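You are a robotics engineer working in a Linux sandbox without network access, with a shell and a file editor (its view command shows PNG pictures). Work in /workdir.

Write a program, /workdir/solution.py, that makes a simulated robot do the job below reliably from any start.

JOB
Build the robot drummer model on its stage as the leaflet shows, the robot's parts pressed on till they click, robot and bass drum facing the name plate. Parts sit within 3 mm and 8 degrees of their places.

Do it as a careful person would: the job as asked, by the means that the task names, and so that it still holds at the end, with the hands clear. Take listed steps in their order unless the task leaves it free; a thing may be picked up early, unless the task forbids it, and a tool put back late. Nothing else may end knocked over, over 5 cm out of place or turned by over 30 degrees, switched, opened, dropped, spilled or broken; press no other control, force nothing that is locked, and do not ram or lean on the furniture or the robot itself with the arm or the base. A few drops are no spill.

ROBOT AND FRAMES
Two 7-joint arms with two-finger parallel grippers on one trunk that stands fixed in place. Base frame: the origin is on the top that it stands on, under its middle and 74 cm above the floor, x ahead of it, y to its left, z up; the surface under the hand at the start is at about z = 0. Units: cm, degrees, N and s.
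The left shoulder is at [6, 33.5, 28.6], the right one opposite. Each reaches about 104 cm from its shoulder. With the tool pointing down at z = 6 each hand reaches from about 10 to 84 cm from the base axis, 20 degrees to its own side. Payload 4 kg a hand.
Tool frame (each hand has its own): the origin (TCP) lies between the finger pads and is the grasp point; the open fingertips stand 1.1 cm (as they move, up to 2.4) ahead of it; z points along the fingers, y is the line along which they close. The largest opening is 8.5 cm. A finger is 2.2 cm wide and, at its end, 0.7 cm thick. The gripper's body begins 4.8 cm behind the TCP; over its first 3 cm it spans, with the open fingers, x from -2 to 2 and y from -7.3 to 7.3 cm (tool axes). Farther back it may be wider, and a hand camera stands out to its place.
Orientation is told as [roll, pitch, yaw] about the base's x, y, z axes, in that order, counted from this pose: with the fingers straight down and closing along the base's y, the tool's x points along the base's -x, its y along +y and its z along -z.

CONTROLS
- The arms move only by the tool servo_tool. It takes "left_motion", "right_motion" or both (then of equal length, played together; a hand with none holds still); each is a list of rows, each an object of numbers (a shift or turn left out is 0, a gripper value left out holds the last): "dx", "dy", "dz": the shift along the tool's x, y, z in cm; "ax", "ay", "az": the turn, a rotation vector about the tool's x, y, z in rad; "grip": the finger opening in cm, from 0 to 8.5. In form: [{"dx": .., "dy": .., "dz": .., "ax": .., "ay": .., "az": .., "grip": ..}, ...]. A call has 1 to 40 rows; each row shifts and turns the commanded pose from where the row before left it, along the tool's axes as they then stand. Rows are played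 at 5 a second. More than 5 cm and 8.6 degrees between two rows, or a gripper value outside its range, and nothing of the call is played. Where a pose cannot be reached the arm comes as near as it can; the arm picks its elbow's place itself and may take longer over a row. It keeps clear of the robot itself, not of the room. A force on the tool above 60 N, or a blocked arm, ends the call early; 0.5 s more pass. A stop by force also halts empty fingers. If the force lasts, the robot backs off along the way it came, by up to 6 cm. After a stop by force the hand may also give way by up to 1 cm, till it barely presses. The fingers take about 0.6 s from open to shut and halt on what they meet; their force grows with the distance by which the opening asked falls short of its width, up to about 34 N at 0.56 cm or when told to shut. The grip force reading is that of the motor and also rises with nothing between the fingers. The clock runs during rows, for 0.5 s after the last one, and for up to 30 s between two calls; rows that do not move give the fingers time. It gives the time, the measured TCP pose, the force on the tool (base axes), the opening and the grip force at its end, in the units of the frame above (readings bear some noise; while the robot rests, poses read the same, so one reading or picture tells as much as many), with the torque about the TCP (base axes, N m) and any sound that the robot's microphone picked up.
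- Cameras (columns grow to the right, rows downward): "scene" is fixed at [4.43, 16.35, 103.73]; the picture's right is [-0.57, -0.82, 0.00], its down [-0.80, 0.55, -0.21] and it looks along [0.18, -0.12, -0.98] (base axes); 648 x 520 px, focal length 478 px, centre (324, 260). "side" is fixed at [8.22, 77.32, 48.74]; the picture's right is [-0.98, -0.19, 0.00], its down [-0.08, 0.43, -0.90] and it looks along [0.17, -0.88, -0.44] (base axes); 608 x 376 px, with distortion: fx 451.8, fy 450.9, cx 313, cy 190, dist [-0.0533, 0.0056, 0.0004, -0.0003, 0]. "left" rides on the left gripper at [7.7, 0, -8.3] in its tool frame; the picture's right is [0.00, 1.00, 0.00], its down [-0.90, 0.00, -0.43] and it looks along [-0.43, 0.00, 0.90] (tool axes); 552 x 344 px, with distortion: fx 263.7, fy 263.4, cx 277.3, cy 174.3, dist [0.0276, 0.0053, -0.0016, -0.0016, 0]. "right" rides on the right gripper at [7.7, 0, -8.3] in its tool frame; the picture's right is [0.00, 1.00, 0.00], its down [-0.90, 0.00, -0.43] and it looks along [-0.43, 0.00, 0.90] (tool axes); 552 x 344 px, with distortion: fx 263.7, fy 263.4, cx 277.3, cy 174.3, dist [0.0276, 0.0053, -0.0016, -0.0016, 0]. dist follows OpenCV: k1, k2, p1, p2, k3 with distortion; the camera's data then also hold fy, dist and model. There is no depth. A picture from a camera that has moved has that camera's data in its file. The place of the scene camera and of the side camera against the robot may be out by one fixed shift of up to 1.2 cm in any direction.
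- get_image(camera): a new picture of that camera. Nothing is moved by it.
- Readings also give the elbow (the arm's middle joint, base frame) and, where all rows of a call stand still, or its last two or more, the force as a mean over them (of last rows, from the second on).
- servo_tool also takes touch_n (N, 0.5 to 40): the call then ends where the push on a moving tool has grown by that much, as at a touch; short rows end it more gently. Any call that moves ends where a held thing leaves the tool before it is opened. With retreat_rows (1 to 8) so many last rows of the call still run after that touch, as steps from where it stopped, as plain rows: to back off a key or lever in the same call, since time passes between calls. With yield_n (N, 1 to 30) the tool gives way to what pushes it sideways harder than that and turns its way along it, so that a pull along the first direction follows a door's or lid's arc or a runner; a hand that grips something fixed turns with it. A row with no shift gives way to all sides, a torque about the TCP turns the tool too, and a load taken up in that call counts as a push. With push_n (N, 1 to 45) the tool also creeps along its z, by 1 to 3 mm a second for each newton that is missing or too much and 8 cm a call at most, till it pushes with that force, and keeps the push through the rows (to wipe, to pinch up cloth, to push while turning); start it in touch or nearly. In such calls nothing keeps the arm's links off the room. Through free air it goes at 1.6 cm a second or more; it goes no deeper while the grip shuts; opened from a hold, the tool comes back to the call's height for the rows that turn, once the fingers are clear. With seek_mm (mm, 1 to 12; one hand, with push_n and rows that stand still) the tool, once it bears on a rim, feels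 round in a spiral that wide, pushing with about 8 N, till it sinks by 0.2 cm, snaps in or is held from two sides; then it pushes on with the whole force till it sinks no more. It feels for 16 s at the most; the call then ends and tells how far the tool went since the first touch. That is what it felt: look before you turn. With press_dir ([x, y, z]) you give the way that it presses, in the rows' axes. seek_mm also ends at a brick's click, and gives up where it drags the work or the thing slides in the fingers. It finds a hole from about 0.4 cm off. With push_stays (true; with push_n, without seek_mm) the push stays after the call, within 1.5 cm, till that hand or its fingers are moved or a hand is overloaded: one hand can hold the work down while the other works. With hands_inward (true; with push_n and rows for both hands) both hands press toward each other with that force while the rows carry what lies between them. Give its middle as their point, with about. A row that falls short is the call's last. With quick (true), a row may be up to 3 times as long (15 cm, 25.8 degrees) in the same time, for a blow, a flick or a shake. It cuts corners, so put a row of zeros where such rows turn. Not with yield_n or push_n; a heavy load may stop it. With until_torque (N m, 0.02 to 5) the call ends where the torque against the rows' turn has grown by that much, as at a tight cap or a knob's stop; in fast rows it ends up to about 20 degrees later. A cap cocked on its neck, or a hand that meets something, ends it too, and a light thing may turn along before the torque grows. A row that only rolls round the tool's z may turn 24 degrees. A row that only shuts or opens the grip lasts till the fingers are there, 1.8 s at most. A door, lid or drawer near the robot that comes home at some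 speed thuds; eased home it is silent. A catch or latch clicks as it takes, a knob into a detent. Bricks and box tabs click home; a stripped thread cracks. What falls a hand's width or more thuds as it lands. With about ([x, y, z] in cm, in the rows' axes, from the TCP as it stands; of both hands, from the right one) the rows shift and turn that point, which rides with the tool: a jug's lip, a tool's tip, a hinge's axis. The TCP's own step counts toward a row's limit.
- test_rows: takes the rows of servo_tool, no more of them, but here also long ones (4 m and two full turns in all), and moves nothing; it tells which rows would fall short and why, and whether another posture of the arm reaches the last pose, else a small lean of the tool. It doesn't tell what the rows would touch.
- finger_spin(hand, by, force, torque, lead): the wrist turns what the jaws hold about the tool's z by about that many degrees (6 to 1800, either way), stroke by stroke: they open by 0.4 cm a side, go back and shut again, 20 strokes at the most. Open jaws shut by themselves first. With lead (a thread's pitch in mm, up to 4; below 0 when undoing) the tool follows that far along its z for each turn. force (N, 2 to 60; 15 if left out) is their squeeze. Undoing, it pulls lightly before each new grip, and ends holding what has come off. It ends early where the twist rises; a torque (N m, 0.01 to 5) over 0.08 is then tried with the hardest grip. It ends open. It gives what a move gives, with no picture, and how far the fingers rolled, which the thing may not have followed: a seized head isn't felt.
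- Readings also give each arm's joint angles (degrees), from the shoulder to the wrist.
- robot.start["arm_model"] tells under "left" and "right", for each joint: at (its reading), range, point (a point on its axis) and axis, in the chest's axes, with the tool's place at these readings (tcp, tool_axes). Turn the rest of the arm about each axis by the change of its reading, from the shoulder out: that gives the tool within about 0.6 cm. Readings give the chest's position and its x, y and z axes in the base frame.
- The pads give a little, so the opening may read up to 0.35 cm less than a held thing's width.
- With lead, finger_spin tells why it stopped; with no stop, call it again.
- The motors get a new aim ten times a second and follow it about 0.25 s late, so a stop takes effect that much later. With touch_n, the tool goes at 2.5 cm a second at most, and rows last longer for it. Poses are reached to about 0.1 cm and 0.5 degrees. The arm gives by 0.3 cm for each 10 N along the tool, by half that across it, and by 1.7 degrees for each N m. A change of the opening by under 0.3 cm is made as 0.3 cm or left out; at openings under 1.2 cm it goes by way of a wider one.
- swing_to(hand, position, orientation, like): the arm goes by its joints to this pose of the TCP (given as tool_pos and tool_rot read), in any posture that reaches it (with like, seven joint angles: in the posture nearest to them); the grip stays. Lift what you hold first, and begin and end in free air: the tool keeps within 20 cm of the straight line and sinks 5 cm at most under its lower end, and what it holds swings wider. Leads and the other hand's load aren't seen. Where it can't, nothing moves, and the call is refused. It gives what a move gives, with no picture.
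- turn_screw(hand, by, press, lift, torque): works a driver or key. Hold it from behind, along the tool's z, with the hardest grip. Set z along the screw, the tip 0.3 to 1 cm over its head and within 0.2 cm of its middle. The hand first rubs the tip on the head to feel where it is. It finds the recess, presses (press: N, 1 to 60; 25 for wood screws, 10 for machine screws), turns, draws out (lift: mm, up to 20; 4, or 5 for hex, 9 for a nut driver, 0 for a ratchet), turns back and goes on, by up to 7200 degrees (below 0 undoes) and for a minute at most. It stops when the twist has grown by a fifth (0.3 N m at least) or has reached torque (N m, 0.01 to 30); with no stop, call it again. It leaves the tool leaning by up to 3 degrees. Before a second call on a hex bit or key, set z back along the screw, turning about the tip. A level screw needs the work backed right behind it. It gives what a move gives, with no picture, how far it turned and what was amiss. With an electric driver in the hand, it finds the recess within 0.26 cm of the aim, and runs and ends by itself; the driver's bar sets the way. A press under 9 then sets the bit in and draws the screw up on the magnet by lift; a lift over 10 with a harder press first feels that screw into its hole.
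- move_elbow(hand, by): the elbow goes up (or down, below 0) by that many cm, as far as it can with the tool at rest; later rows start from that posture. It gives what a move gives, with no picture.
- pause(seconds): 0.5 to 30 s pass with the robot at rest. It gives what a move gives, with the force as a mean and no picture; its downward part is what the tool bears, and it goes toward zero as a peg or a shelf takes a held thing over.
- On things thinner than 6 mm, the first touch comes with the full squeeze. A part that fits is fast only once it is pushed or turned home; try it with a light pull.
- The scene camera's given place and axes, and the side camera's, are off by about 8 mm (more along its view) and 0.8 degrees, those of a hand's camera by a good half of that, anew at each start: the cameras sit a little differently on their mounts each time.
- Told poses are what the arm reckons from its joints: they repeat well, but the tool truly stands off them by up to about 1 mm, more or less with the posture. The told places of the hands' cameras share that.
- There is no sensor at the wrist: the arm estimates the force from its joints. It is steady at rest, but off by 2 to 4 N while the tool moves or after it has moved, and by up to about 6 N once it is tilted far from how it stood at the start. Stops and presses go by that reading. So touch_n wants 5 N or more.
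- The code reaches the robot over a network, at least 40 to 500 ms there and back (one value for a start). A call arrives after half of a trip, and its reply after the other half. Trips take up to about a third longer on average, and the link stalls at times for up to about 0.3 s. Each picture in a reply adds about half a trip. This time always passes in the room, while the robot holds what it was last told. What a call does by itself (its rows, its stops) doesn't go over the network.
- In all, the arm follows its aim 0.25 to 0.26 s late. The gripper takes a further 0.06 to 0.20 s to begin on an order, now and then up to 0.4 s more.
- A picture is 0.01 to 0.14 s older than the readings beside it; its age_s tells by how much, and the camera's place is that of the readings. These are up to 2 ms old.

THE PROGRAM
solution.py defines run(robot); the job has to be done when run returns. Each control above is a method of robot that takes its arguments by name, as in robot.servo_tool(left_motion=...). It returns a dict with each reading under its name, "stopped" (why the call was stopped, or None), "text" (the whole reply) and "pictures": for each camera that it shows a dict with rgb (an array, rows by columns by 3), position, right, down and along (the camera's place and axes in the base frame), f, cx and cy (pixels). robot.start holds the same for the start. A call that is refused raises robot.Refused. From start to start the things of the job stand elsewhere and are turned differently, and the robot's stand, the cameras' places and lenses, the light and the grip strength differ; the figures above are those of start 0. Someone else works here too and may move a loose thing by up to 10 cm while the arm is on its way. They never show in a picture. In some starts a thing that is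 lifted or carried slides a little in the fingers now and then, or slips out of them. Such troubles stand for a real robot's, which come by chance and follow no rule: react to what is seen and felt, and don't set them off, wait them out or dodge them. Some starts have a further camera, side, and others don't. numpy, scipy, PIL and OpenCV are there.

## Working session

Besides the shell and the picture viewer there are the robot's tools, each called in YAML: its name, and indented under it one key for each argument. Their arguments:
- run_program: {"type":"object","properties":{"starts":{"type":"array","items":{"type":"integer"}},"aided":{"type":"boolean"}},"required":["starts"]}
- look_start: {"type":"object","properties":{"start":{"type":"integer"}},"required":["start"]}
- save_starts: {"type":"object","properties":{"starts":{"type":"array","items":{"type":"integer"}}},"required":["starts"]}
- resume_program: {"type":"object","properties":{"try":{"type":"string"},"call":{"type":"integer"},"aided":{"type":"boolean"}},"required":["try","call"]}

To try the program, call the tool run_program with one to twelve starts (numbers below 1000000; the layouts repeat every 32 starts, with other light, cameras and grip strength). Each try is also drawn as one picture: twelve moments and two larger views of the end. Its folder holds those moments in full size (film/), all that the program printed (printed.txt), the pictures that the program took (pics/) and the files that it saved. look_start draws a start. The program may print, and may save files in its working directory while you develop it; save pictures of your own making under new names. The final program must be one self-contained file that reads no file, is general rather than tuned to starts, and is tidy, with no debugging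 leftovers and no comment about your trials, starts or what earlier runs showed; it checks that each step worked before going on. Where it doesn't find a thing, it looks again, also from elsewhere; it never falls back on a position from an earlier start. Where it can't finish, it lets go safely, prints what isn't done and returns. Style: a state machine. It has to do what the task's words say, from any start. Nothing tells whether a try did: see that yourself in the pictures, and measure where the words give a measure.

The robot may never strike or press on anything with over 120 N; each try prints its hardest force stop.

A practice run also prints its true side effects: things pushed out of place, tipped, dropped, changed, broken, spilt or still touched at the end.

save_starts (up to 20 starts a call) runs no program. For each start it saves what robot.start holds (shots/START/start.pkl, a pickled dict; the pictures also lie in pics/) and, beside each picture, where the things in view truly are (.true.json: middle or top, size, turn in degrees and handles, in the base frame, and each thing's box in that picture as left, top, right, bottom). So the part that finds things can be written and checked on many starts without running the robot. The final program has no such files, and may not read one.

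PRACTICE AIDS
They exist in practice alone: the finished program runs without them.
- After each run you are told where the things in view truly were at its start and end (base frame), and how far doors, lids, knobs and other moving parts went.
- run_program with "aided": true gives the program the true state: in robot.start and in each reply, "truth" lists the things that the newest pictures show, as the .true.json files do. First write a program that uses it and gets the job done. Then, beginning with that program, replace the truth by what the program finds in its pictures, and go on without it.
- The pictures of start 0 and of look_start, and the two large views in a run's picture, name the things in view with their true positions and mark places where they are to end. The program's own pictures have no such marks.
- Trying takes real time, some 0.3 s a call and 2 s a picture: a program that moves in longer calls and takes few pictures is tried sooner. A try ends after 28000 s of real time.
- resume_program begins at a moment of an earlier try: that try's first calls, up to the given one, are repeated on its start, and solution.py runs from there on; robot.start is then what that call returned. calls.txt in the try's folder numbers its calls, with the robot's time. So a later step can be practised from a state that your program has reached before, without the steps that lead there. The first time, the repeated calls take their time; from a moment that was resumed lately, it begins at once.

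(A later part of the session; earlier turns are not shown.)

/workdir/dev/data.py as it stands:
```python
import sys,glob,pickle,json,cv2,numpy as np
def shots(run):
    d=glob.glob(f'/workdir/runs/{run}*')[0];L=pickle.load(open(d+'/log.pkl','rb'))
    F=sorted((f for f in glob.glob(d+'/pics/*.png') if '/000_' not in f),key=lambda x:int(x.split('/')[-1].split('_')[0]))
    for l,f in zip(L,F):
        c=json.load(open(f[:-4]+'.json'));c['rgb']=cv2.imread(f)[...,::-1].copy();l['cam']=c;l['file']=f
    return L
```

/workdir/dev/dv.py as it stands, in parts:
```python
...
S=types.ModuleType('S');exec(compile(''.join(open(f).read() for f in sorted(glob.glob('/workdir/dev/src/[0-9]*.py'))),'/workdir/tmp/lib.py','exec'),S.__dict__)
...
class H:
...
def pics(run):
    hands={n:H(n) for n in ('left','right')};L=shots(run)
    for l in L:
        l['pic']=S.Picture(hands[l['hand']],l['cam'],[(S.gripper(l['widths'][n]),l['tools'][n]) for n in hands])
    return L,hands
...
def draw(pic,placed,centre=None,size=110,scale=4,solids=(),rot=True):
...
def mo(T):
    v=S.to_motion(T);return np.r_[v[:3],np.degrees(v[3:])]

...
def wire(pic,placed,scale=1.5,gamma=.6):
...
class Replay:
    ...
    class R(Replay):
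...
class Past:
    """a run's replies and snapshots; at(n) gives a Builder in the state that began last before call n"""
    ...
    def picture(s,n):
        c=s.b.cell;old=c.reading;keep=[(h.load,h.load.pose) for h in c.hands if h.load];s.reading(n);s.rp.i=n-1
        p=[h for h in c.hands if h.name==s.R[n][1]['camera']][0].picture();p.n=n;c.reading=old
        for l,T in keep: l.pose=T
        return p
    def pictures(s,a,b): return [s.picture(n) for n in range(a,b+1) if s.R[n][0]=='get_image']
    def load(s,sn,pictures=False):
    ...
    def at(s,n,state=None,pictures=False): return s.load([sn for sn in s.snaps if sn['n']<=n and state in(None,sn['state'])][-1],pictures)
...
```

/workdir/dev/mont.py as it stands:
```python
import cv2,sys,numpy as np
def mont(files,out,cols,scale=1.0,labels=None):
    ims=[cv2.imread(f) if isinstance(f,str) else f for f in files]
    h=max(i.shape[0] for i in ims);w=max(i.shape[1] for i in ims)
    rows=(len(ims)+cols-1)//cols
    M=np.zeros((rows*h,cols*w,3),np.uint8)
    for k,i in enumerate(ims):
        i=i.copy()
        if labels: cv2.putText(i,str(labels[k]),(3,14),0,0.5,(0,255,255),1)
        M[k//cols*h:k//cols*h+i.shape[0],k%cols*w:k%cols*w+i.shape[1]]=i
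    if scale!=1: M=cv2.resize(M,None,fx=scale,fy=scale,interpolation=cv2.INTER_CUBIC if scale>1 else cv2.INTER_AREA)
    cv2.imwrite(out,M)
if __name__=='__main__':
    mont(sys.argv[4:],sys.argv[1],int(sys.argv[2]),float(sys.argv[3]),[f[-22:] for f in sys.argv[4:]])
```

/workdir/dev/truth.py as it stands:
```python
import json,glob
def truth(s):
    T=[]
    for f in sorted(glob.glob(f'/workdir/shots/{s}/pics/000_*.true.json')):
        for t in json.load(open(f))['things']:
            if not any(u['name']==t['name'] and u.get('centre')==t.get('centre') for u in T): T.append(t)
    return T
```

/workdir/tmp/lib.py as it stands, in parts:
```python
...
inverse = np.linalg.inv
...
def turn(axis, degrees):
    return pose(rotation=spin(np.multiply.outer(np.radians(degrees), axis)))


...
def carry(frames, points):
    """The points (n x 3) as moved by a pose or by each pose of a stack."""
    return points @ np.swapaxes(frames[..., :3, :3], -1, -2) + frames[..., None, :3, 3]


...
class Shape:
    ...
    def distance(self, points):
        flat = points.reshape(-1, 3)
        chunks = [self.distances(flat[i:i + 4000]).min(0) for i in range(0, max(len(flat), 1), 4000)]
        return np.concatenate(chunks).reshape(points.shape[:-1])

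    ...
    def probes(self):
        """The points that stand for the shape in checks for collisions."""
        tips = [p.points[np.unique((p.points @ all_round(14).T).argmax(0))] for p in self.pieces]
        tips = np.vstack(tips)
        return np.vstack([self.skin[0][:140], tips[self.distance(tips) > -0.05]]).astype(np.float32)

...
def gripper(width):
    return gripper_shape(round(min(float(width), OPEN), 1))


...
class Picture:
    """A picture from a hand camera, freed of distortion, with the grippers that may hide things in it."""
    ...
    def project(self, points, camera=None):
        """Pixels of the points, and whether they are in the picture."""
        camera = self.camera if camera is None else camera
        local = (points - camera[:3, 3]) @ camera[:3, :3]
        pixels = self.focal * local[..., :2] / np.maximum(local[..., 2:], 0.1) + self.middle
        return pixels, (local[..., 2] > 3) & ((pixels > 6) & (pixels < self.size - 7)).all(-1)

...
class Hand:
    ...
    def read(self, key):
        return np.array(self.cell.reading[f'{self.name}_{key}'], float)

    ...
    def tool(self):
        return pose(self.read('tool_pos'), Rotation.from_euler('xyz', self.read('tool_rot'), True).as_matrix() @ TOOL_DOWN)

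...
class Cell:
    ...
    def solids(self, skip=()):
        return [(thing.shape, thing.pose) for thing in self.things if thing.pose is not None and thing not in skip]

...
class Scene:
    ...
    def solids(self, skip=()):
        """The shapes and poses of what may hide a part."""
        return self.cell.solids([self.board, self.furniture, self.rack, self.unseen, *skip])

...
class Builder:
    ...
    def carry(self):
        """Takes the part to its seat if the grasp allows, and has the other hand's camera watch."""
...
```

```bash
cd /workdir && sed -n '305,351p' runs/020_start11/log.txt | grep -v "LINE_UP\|SEAT" | cut -c1-150; cat > /tmp/t.py <<'EOF'
from dv import *
P=Past('020_start11');out=[]
b=P.at(528,'SEAT');pics=P.pictures(527,528)
out+=[draw(p,[(b.part.shape,b.part.pose)],size=150,scale=3,solids=b.scene.solids([b.part])) for p in pics]
b=P.at(537,'CHECK');pics=P.pictures(536,537)
out+=[draw(p,[(b.part.shape,b.part.pose)],size=150,scale=3,solids=b.scene.solids([b.part])) for p in pics[:1]]
b=P.at(544,'RECOVER');pics=P.pictures(542,542)+P.pictures(549,552)
out+=[draw(p,[(b.part.shape,b.part.pose)],size=150,scale=3,solids=b.scene.solids([b.part])) for p in pics]
mont(out,'/workdir/tmp/a.png',3)
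EOF
dev/py /tmp/t.py
```

```text
 973 #460    measure 2 [0.8  0.53 0.61] stage [-0.01 -0.01 -0.02] [ 0.02 -0.09 -0.05 -0.02 -0.27  0.  ] [ 0.03  0.02  0.02  0.06  0.15 -1.64]
 973 #460 FIND large cymbal's stand right
 973 #460 PICK large cymbal's stand right
 982 #463    refine True 0.46 [-0.03  0.05  0.09  0.04 -0.02  0.  ]
 989 #466    grip left at [28.13 14.44  0.81] g [ 0.   -0.3   6.61] [ 0.    0.26 -0.97] w 1.22/1.20 tilt 15
 990 #467 CARRY large cymbal's stand left
 990 #468    load True 0.36 [-0.01  0.12 -0.04 -0.65 -0.16  0.13]
 995 #470    no way right [40.   11.47 11.94] [-0.64  0.34 -0.69]
 995 #470    no way right [40.94 11.23 19.62] [-0.32  0.31 -0.89]
1012 #473    watch [ -0.05 -26.21  17.39] own [ 3.64 -9.32 16.39]
1012 #475    load True 0.29 [ 0.03  0.01 -0.09 -0.2   0.16  0.13]
1012 #475    measure 2 [0.72 0.3 ] stage [ 0.06 -0.04 -0.09] [ 0.   -0.16  3.67 -0.34  0.21 -0.  ]
1017 #479    load True 0.18 [ 0.    0.06 -0.02 -0.08 -0.24 -0.04]
1017 #479    measure 2 [0.64 0.3 ] stage [ 0.    0.13 -0.18] [-0.16  0.05  1.22  0.08 -0.75 -0.  ]
1020 #482    load True 0.32 [-0.01  0.    0.   -0.07  0.06  0.01]
1020 #482    measure 2 [0.65 0.29] stage [-0.01  0.02  0.02] [-0.03  0.05  1.24  0.14  0.3   0.  ]
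1024 #484    stop left row 6 (l [27.36  7.06  9.96] [-0.2 -0.2 -0.2] h 0.91
1026 #485    push (12,) {} [ 0.03 -0.03 -0.02]  [-1.1  1.8 12.5] h 0.90
1028 #488    load True 0.15 [ 0.01  0.06 -0.01 -0.83 -0.09  0.25]
1028 #488    measure 2 [0.7  0.28] stage [-0.02 -0.13  0.18] [ 0.12 -0.08  2.47  0.09  0.85  0.  ]
1032 #492    load True 0.28 [-0.01 -0.04  0.01  1.04  0.18 -0.33]
1032 #492    measure 2 [0.64 0.28] stage [ 0.02  0.12 -0.18] [-0.1   0.12  1.18 -0.09 -1.13  0.  ]
1034 #495    load True 0.18 [ 0.01  0.09 -0.04 -1.08 -0.01  0.33]
1034 #495    measure 2 [0.65 0.29] stage [0.01 0.01 0.02] [-0.01 -0.04  1.29  0.27  0.96  0.  ]
1039 #497    stop left row 6 (l [27.41  7.05  9.95] [0.1 1.3 1.3] h 0.96
1041 #498    push (12,) {} [-0.01 -0.01 -0.01]  [ 0.2  1.5 11. ] h 0.95
1043 #501    load True 0.20 [-0.01 -0.03  0.01 -0.04  0.06  0.09]
1043 #501    measure 2 [0.71 0.28] stage [-0.05 -0.13  0.16] [ 0.2  -0.08  2.55 -0.12  0.08 -0.  ]
1047 #505    load True 0.19 [-0.01 -0.    0.01  0.9  -0.08 -0.34]
1047 #505    measure 2 [0.65 0.3 ] stage [ 0.02  0.11 -0.15] [-0.13  0.01  1.23  0.08 -0.87 -0.  ]
1051 #507    stop left row 6 (l [27.41  7.07  9.94] [0.4 2.  0.4] h 0.95
1053 #508    push (12,) {} [ 0.03 -0.03 -0.02]  [-0.5  3.6 12.4] h 0.94
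1055 #511    load True 0.15 [ 0.03  0.04 -0.   -1.03  0.12  0.34]
1055 #511    measure 2 [0.7  0.29] stage [-0.01 -0.1   0.13] [ 0.15 -0.11  2.53  0.11  0.78  0.  ]
1059 #515    load True 0.17 [-0.    0.05  0.04  0.02 -0.   -0.03]
1059 #515    measure 2 [0.65 0.28] stage [ 0.02  0.12 -0.13] [-0.15  0.13  1.16 -0.09 -0.94  0.  ]
1062 #518    load True 0.23 [-0.01  0.02 -0.07 -0.1  -0.24  0.01]
1062 #518    measure 2 [0.65 0.33] stage [-0.02  0.    0.  ] [ 0.04 -0.07  1.28  0.21 -0.14 -0.  ]
1066 #520    stop left row 5 (l [27.51  7.19  9.97] [-0.6  0.   0.9] h 1.00
```

View /workdir/tmp/a.png

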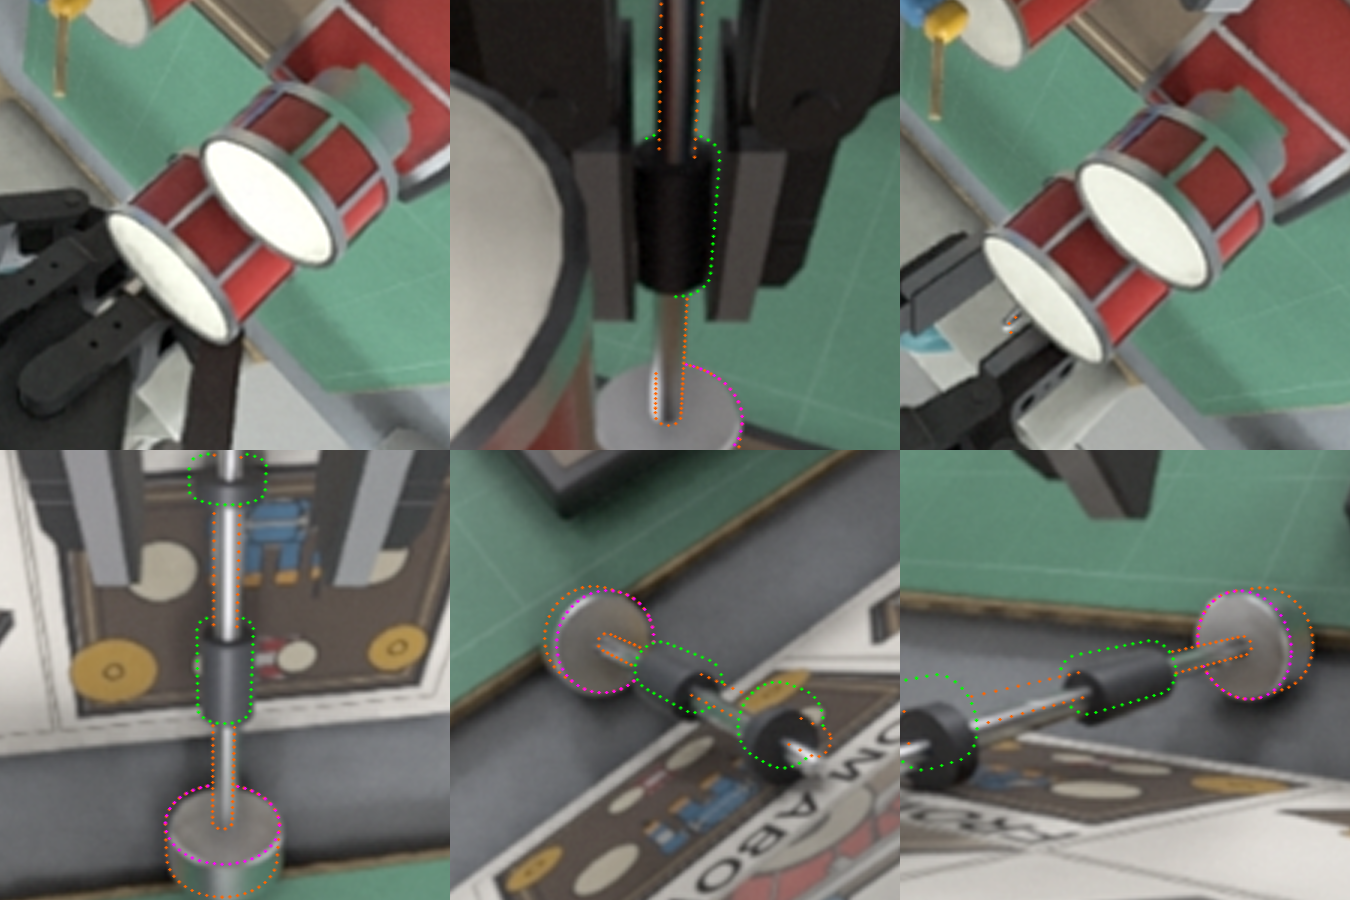

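```bash
cd /workdir && cat > /tmp/t.py <<'EOF'
from dv import *
P=Past('020_start11');b=P.at(544,'RECOVER');c=b.cell;h=c.hands[0];g=S.gripper(h.width)
print(P.R[544][2]['stopped'],len(P.R[544][1]['left_motion']),h.tool[:3,3],h.width,h.read('torque'))
for i in (542,543,544,545): 
    if P.R[i][0]!='get_image': print(i,P.R[i][2]['left_tool_pos'],P.R[i][2]['left_contact_force'],P.R[i][2]['left_torque'])
for t in c.things:
    if t.pose is None: continue
    pts=S.carry(h.tool,g.probes);d=t.shape.distance(S.carry(S.inverse(t.pose),pts));d2=g.distance(S.carry(S.inverse(h.tool)@t.pose,t.shape.probes))
    if min(d.min(),d2.min())<3: print(t.name,'%.2f'%d.min(),g.probes[d.argmin()],'%.2f'%d2.min(),S.carry(S.inverse(h.tool)@t.pose,t.shape.probes)[d2.argmin()])
print('leaflet',mo(b.scene.leaflet.pose),'tip',S.carry(b.part.pose,np.array([[0,0,10.75]])),b.scene.leaflet.shape.distance(S.carry(S.inverse(b.scene.leaflet.pose)@b.part.pose,b.part.shape.tips)).min())
b=P.at(560,'PICK');print(b.scene.leaflet.shape.distance(S.carry(S.inverse(b.scene.leaflet.pose)@b.part.pose,b.part.shape.tips)).min(),b.scene.board.shape.distance(S.carry(S.inverse(b.scene.board.pose)@b.part.pose,b.part.shape.tips)).min())
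p=P.picture(547 if P.R[547][1]['camera']=='left' else 546);q=P.picture(549 if P.R[549][0]=='get_image' else 550)
mont([wire(x,[(S.LEAFLET_FACE,b.scene.leaflet.pose),(b.part.shape,b.part.pose)],1.3) for x in (P.picture(542),q)],'/workdir/tmp/a.png',2)
EOF
dev/py /tmp/t.py
```

```text
stopped in row 8 (left hand): the force on the tool changed by as much as was asked; the commanded pose now lies on the row's line, as far along as the tool got 8 [ 49.35 -16.38   7.25] 2.75 [ 0.23  0.05 -0.13]
543 [49.8, -16.18, 8.94] [-0.2, -0.4, -1.2] [0.19, -0.01, -0.16]
544 [49.35, -16.38, 7.25] [0.2, -1.0, 1.6] [0.23, 0.05, -0.13]
545 [50.52, -15.92, 12.01] [-0.7, -0.2, 0.8] [0.26, 0.02, 0.07]
leaflet 1.45 [-1.1   2.2   2.39] 1.86 [-2.96  2.21  1.81]
small cymbal's stand 0.83 [-1.95  1.55 -1.71] 0.74 [-1.84  0.73 -1.18]
leaflet [48.69 -2.61  0.01 -0.   -0.    0.14] tip [[ 52.46 -16.51   8.87]] 1.5921899
1.0619645 -0.12736146
```

View /workdir/tmp/a.png

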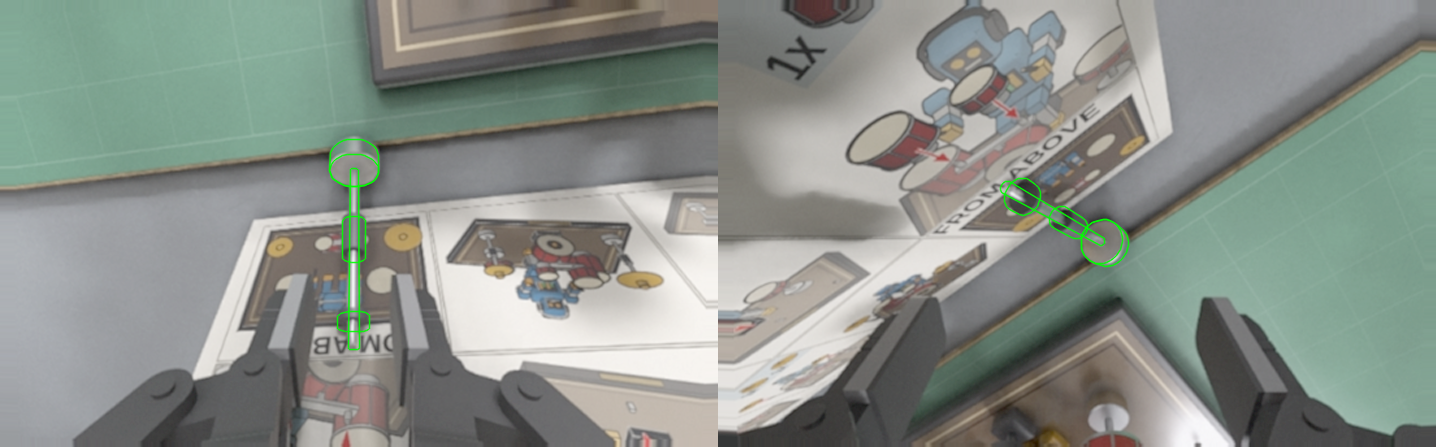

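```bash
cd /workdir && python3 - <<'EOF'
import json,glob,re
for s in (5,11,13,19,25,27,28,30,1):
  seen={}
  for f in glob.glob(f'/workdir/shots/{s}/pics/*.true.json'):
    T=json.load(open(f));T=T if isinstance(T,list) else next(v for v in T.values() if isinstance(v,list))
    for t in T:
        if 'leaflet' in t['name'] or ('stand' in t['name'] and t.get('tilt',0)>5): seen[t['name']]={k:v for k,v in t.items() if k not in('box','name')}
  print(s,*[list(v.values()) for k,v in sorted(seen.items())])
print(seen)
EOF
```

```text
5 [[63.6, -7.9, 13.3], [42.0, 19.3, 26.5], -91.0, 0, [0.0, 26.5]] [[54.1, -22.3, 4.7], [2.8, 2.8, 10.8], -60.0, 46, [-0.4, 9.9]]
11 [[58.2, -2.5, 13.3], [42.0, 19.3, 26.5], -90.0, 0, [0.0, 26.5]] [[49.0, -16.5, 4.8], [2.8, 2.8, 10.8], 30.0, 44, [-0.4, 9.9]]
13 [[53.9, -18.6, 4.8], [2.8, 2.8, 10.8], 10.0, 45, [-0.1, 9.8]]
19 [[63.2, -2.5, 13.3], [42.0, 19.3, 26.5], -90.0, 0, [0.0, 26.5]] [[54.2, -16.5, 4.9], [2.8, 2.8, 10.8], -107.0, 42, [-0.4, 10.1]]
25 [[63.2, 2.5, 13.3], [42.0, 19.3, 26.5], -90.0, 0, [0.0, 26.5]] [[53.8, -1.3, 4.7], [2.8, 2.8, 10.8], -168.0, 46, [-0.2, 9.7]]
27 [[54.4, -8.2, 5.0], [2.8, 2.8, 10.8], 99.0, 40, [-0.3, 10.3]]
28 [[63.4, -5.8, 13.3], [42.0, 19.3, 26.5], -89.0, 0, [0.0, 26.5]] [[54.3, -22.3, 4.8], [2.8, 2.8, 10.8], -29.0, 44, [-0.4, 9.9]]
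30 [[63.3, -0.6, 13.3], [42.0, 19.3, 26.5], -89.0, 0, [0.0, 26.5]] [[54.1, -8.4, 4.8], [2.8, 2.8, 10.8], -6.0, 46, [-0.1, 9.6]]
1 [[62.1, -4.4, 13.3], [42.0, 19.3, 26.5], -87.0, 0, [0.0, 26.5]]
{'drummer leaflet': {'centre': [62.1, -4.4, 13.3], 'size': [42.0, 19.3, 26.5], 'yaw': -87.0, 'tilt': 0, 'foot_top_z': [0.0, 26.5]}}
```

```bash
cd /workdir && cat > /tmp/t.py <<'EOF'
from dv import *
P=Past('020_start11');b=P.at(300);pics=P.pictures(1,44);L=b.scene.leaflet.pose;out=[]
for p in pics:
    im=p.rgb[...,::-1].copy();n=0
    for ang,ln,col in ((54,34,(0,0,255)),(63,29.7,(0,255,0))):
        t=np.linspace(0,1,60)[:,None];C=np.array([[0,-21,0],[ln,-21,0],[ln,21,0],[0,21,0],[0,-21,0]])
        pts=np.vstack([a+(c-a)*t for a,c in zip(C,C[1:])]);uv,ok=p.project(S.carry(L@S.turn(S.Y,-ang),pts));n+=(ok&(pts[:,0]>8)).sum()
        for q in uv[ok]: cv2.circle(im,(int(q[0]),int(q[1])),1,col,-1)
    out.append((n,im))
mont([im for n,im in sorted(out,key=lambda o:-o[0])[:4]],'/workdir/tmp/a.png',2)
EOF
dev/py /tmp/t.py
```

```text
(no output)
```

View /workdir/tmp/a.png

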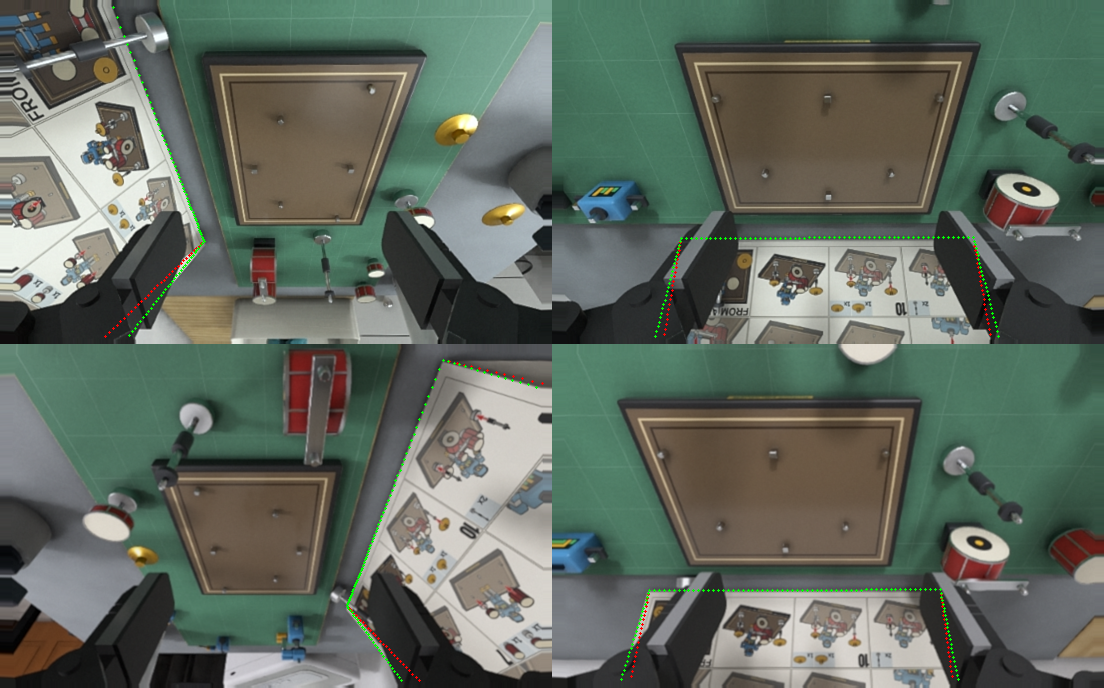

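```bash
cd /workdir && cat > /tmp/t.py <<'EOF'
from dv import *
out=[]
for run in ('020_start11','020_start0'):
  P=Past(run);b=P.at(300);L=b.scene.leaflet.pose
  for cam in ('side','scene'):
    if cam not in P.rp.start['pictures']: continue
    p=S.Picture(H('x'),P.rp.start['pictures'][cam],[])
    im=p.rgb[...,::-1].copy();n=0
    for ang,ln,col in ((54,34,(0,0,255)),(63,29.7,(0,255,0))):
        t=np.linspace(0,1,40)[:,None];C=np.array([[0,-21,0],[ln,-21,0],[ln,21,0],[0,21,0],[0,-21,0]])
        pts=np.vstack([a+(c-a)*t for a,c in zip(C,C[1:])]);uv,ok=p.project(S.carry(L@S.turn(S.Y,-ang),pts))
        for q in uv[ok]: cv2.circle(im,(int(q[0]),int(q[1])),1,col,-1)
    out.append(cv2.resize(im[:376,:376] if cam=='side' else im[:376,-376:],None,fx=1.1,fy=1.1))
mont(out,'/workdir/tmp/a.png',4)
EOF
dev/py /tmp/t.py
```

```text
(no output)
```

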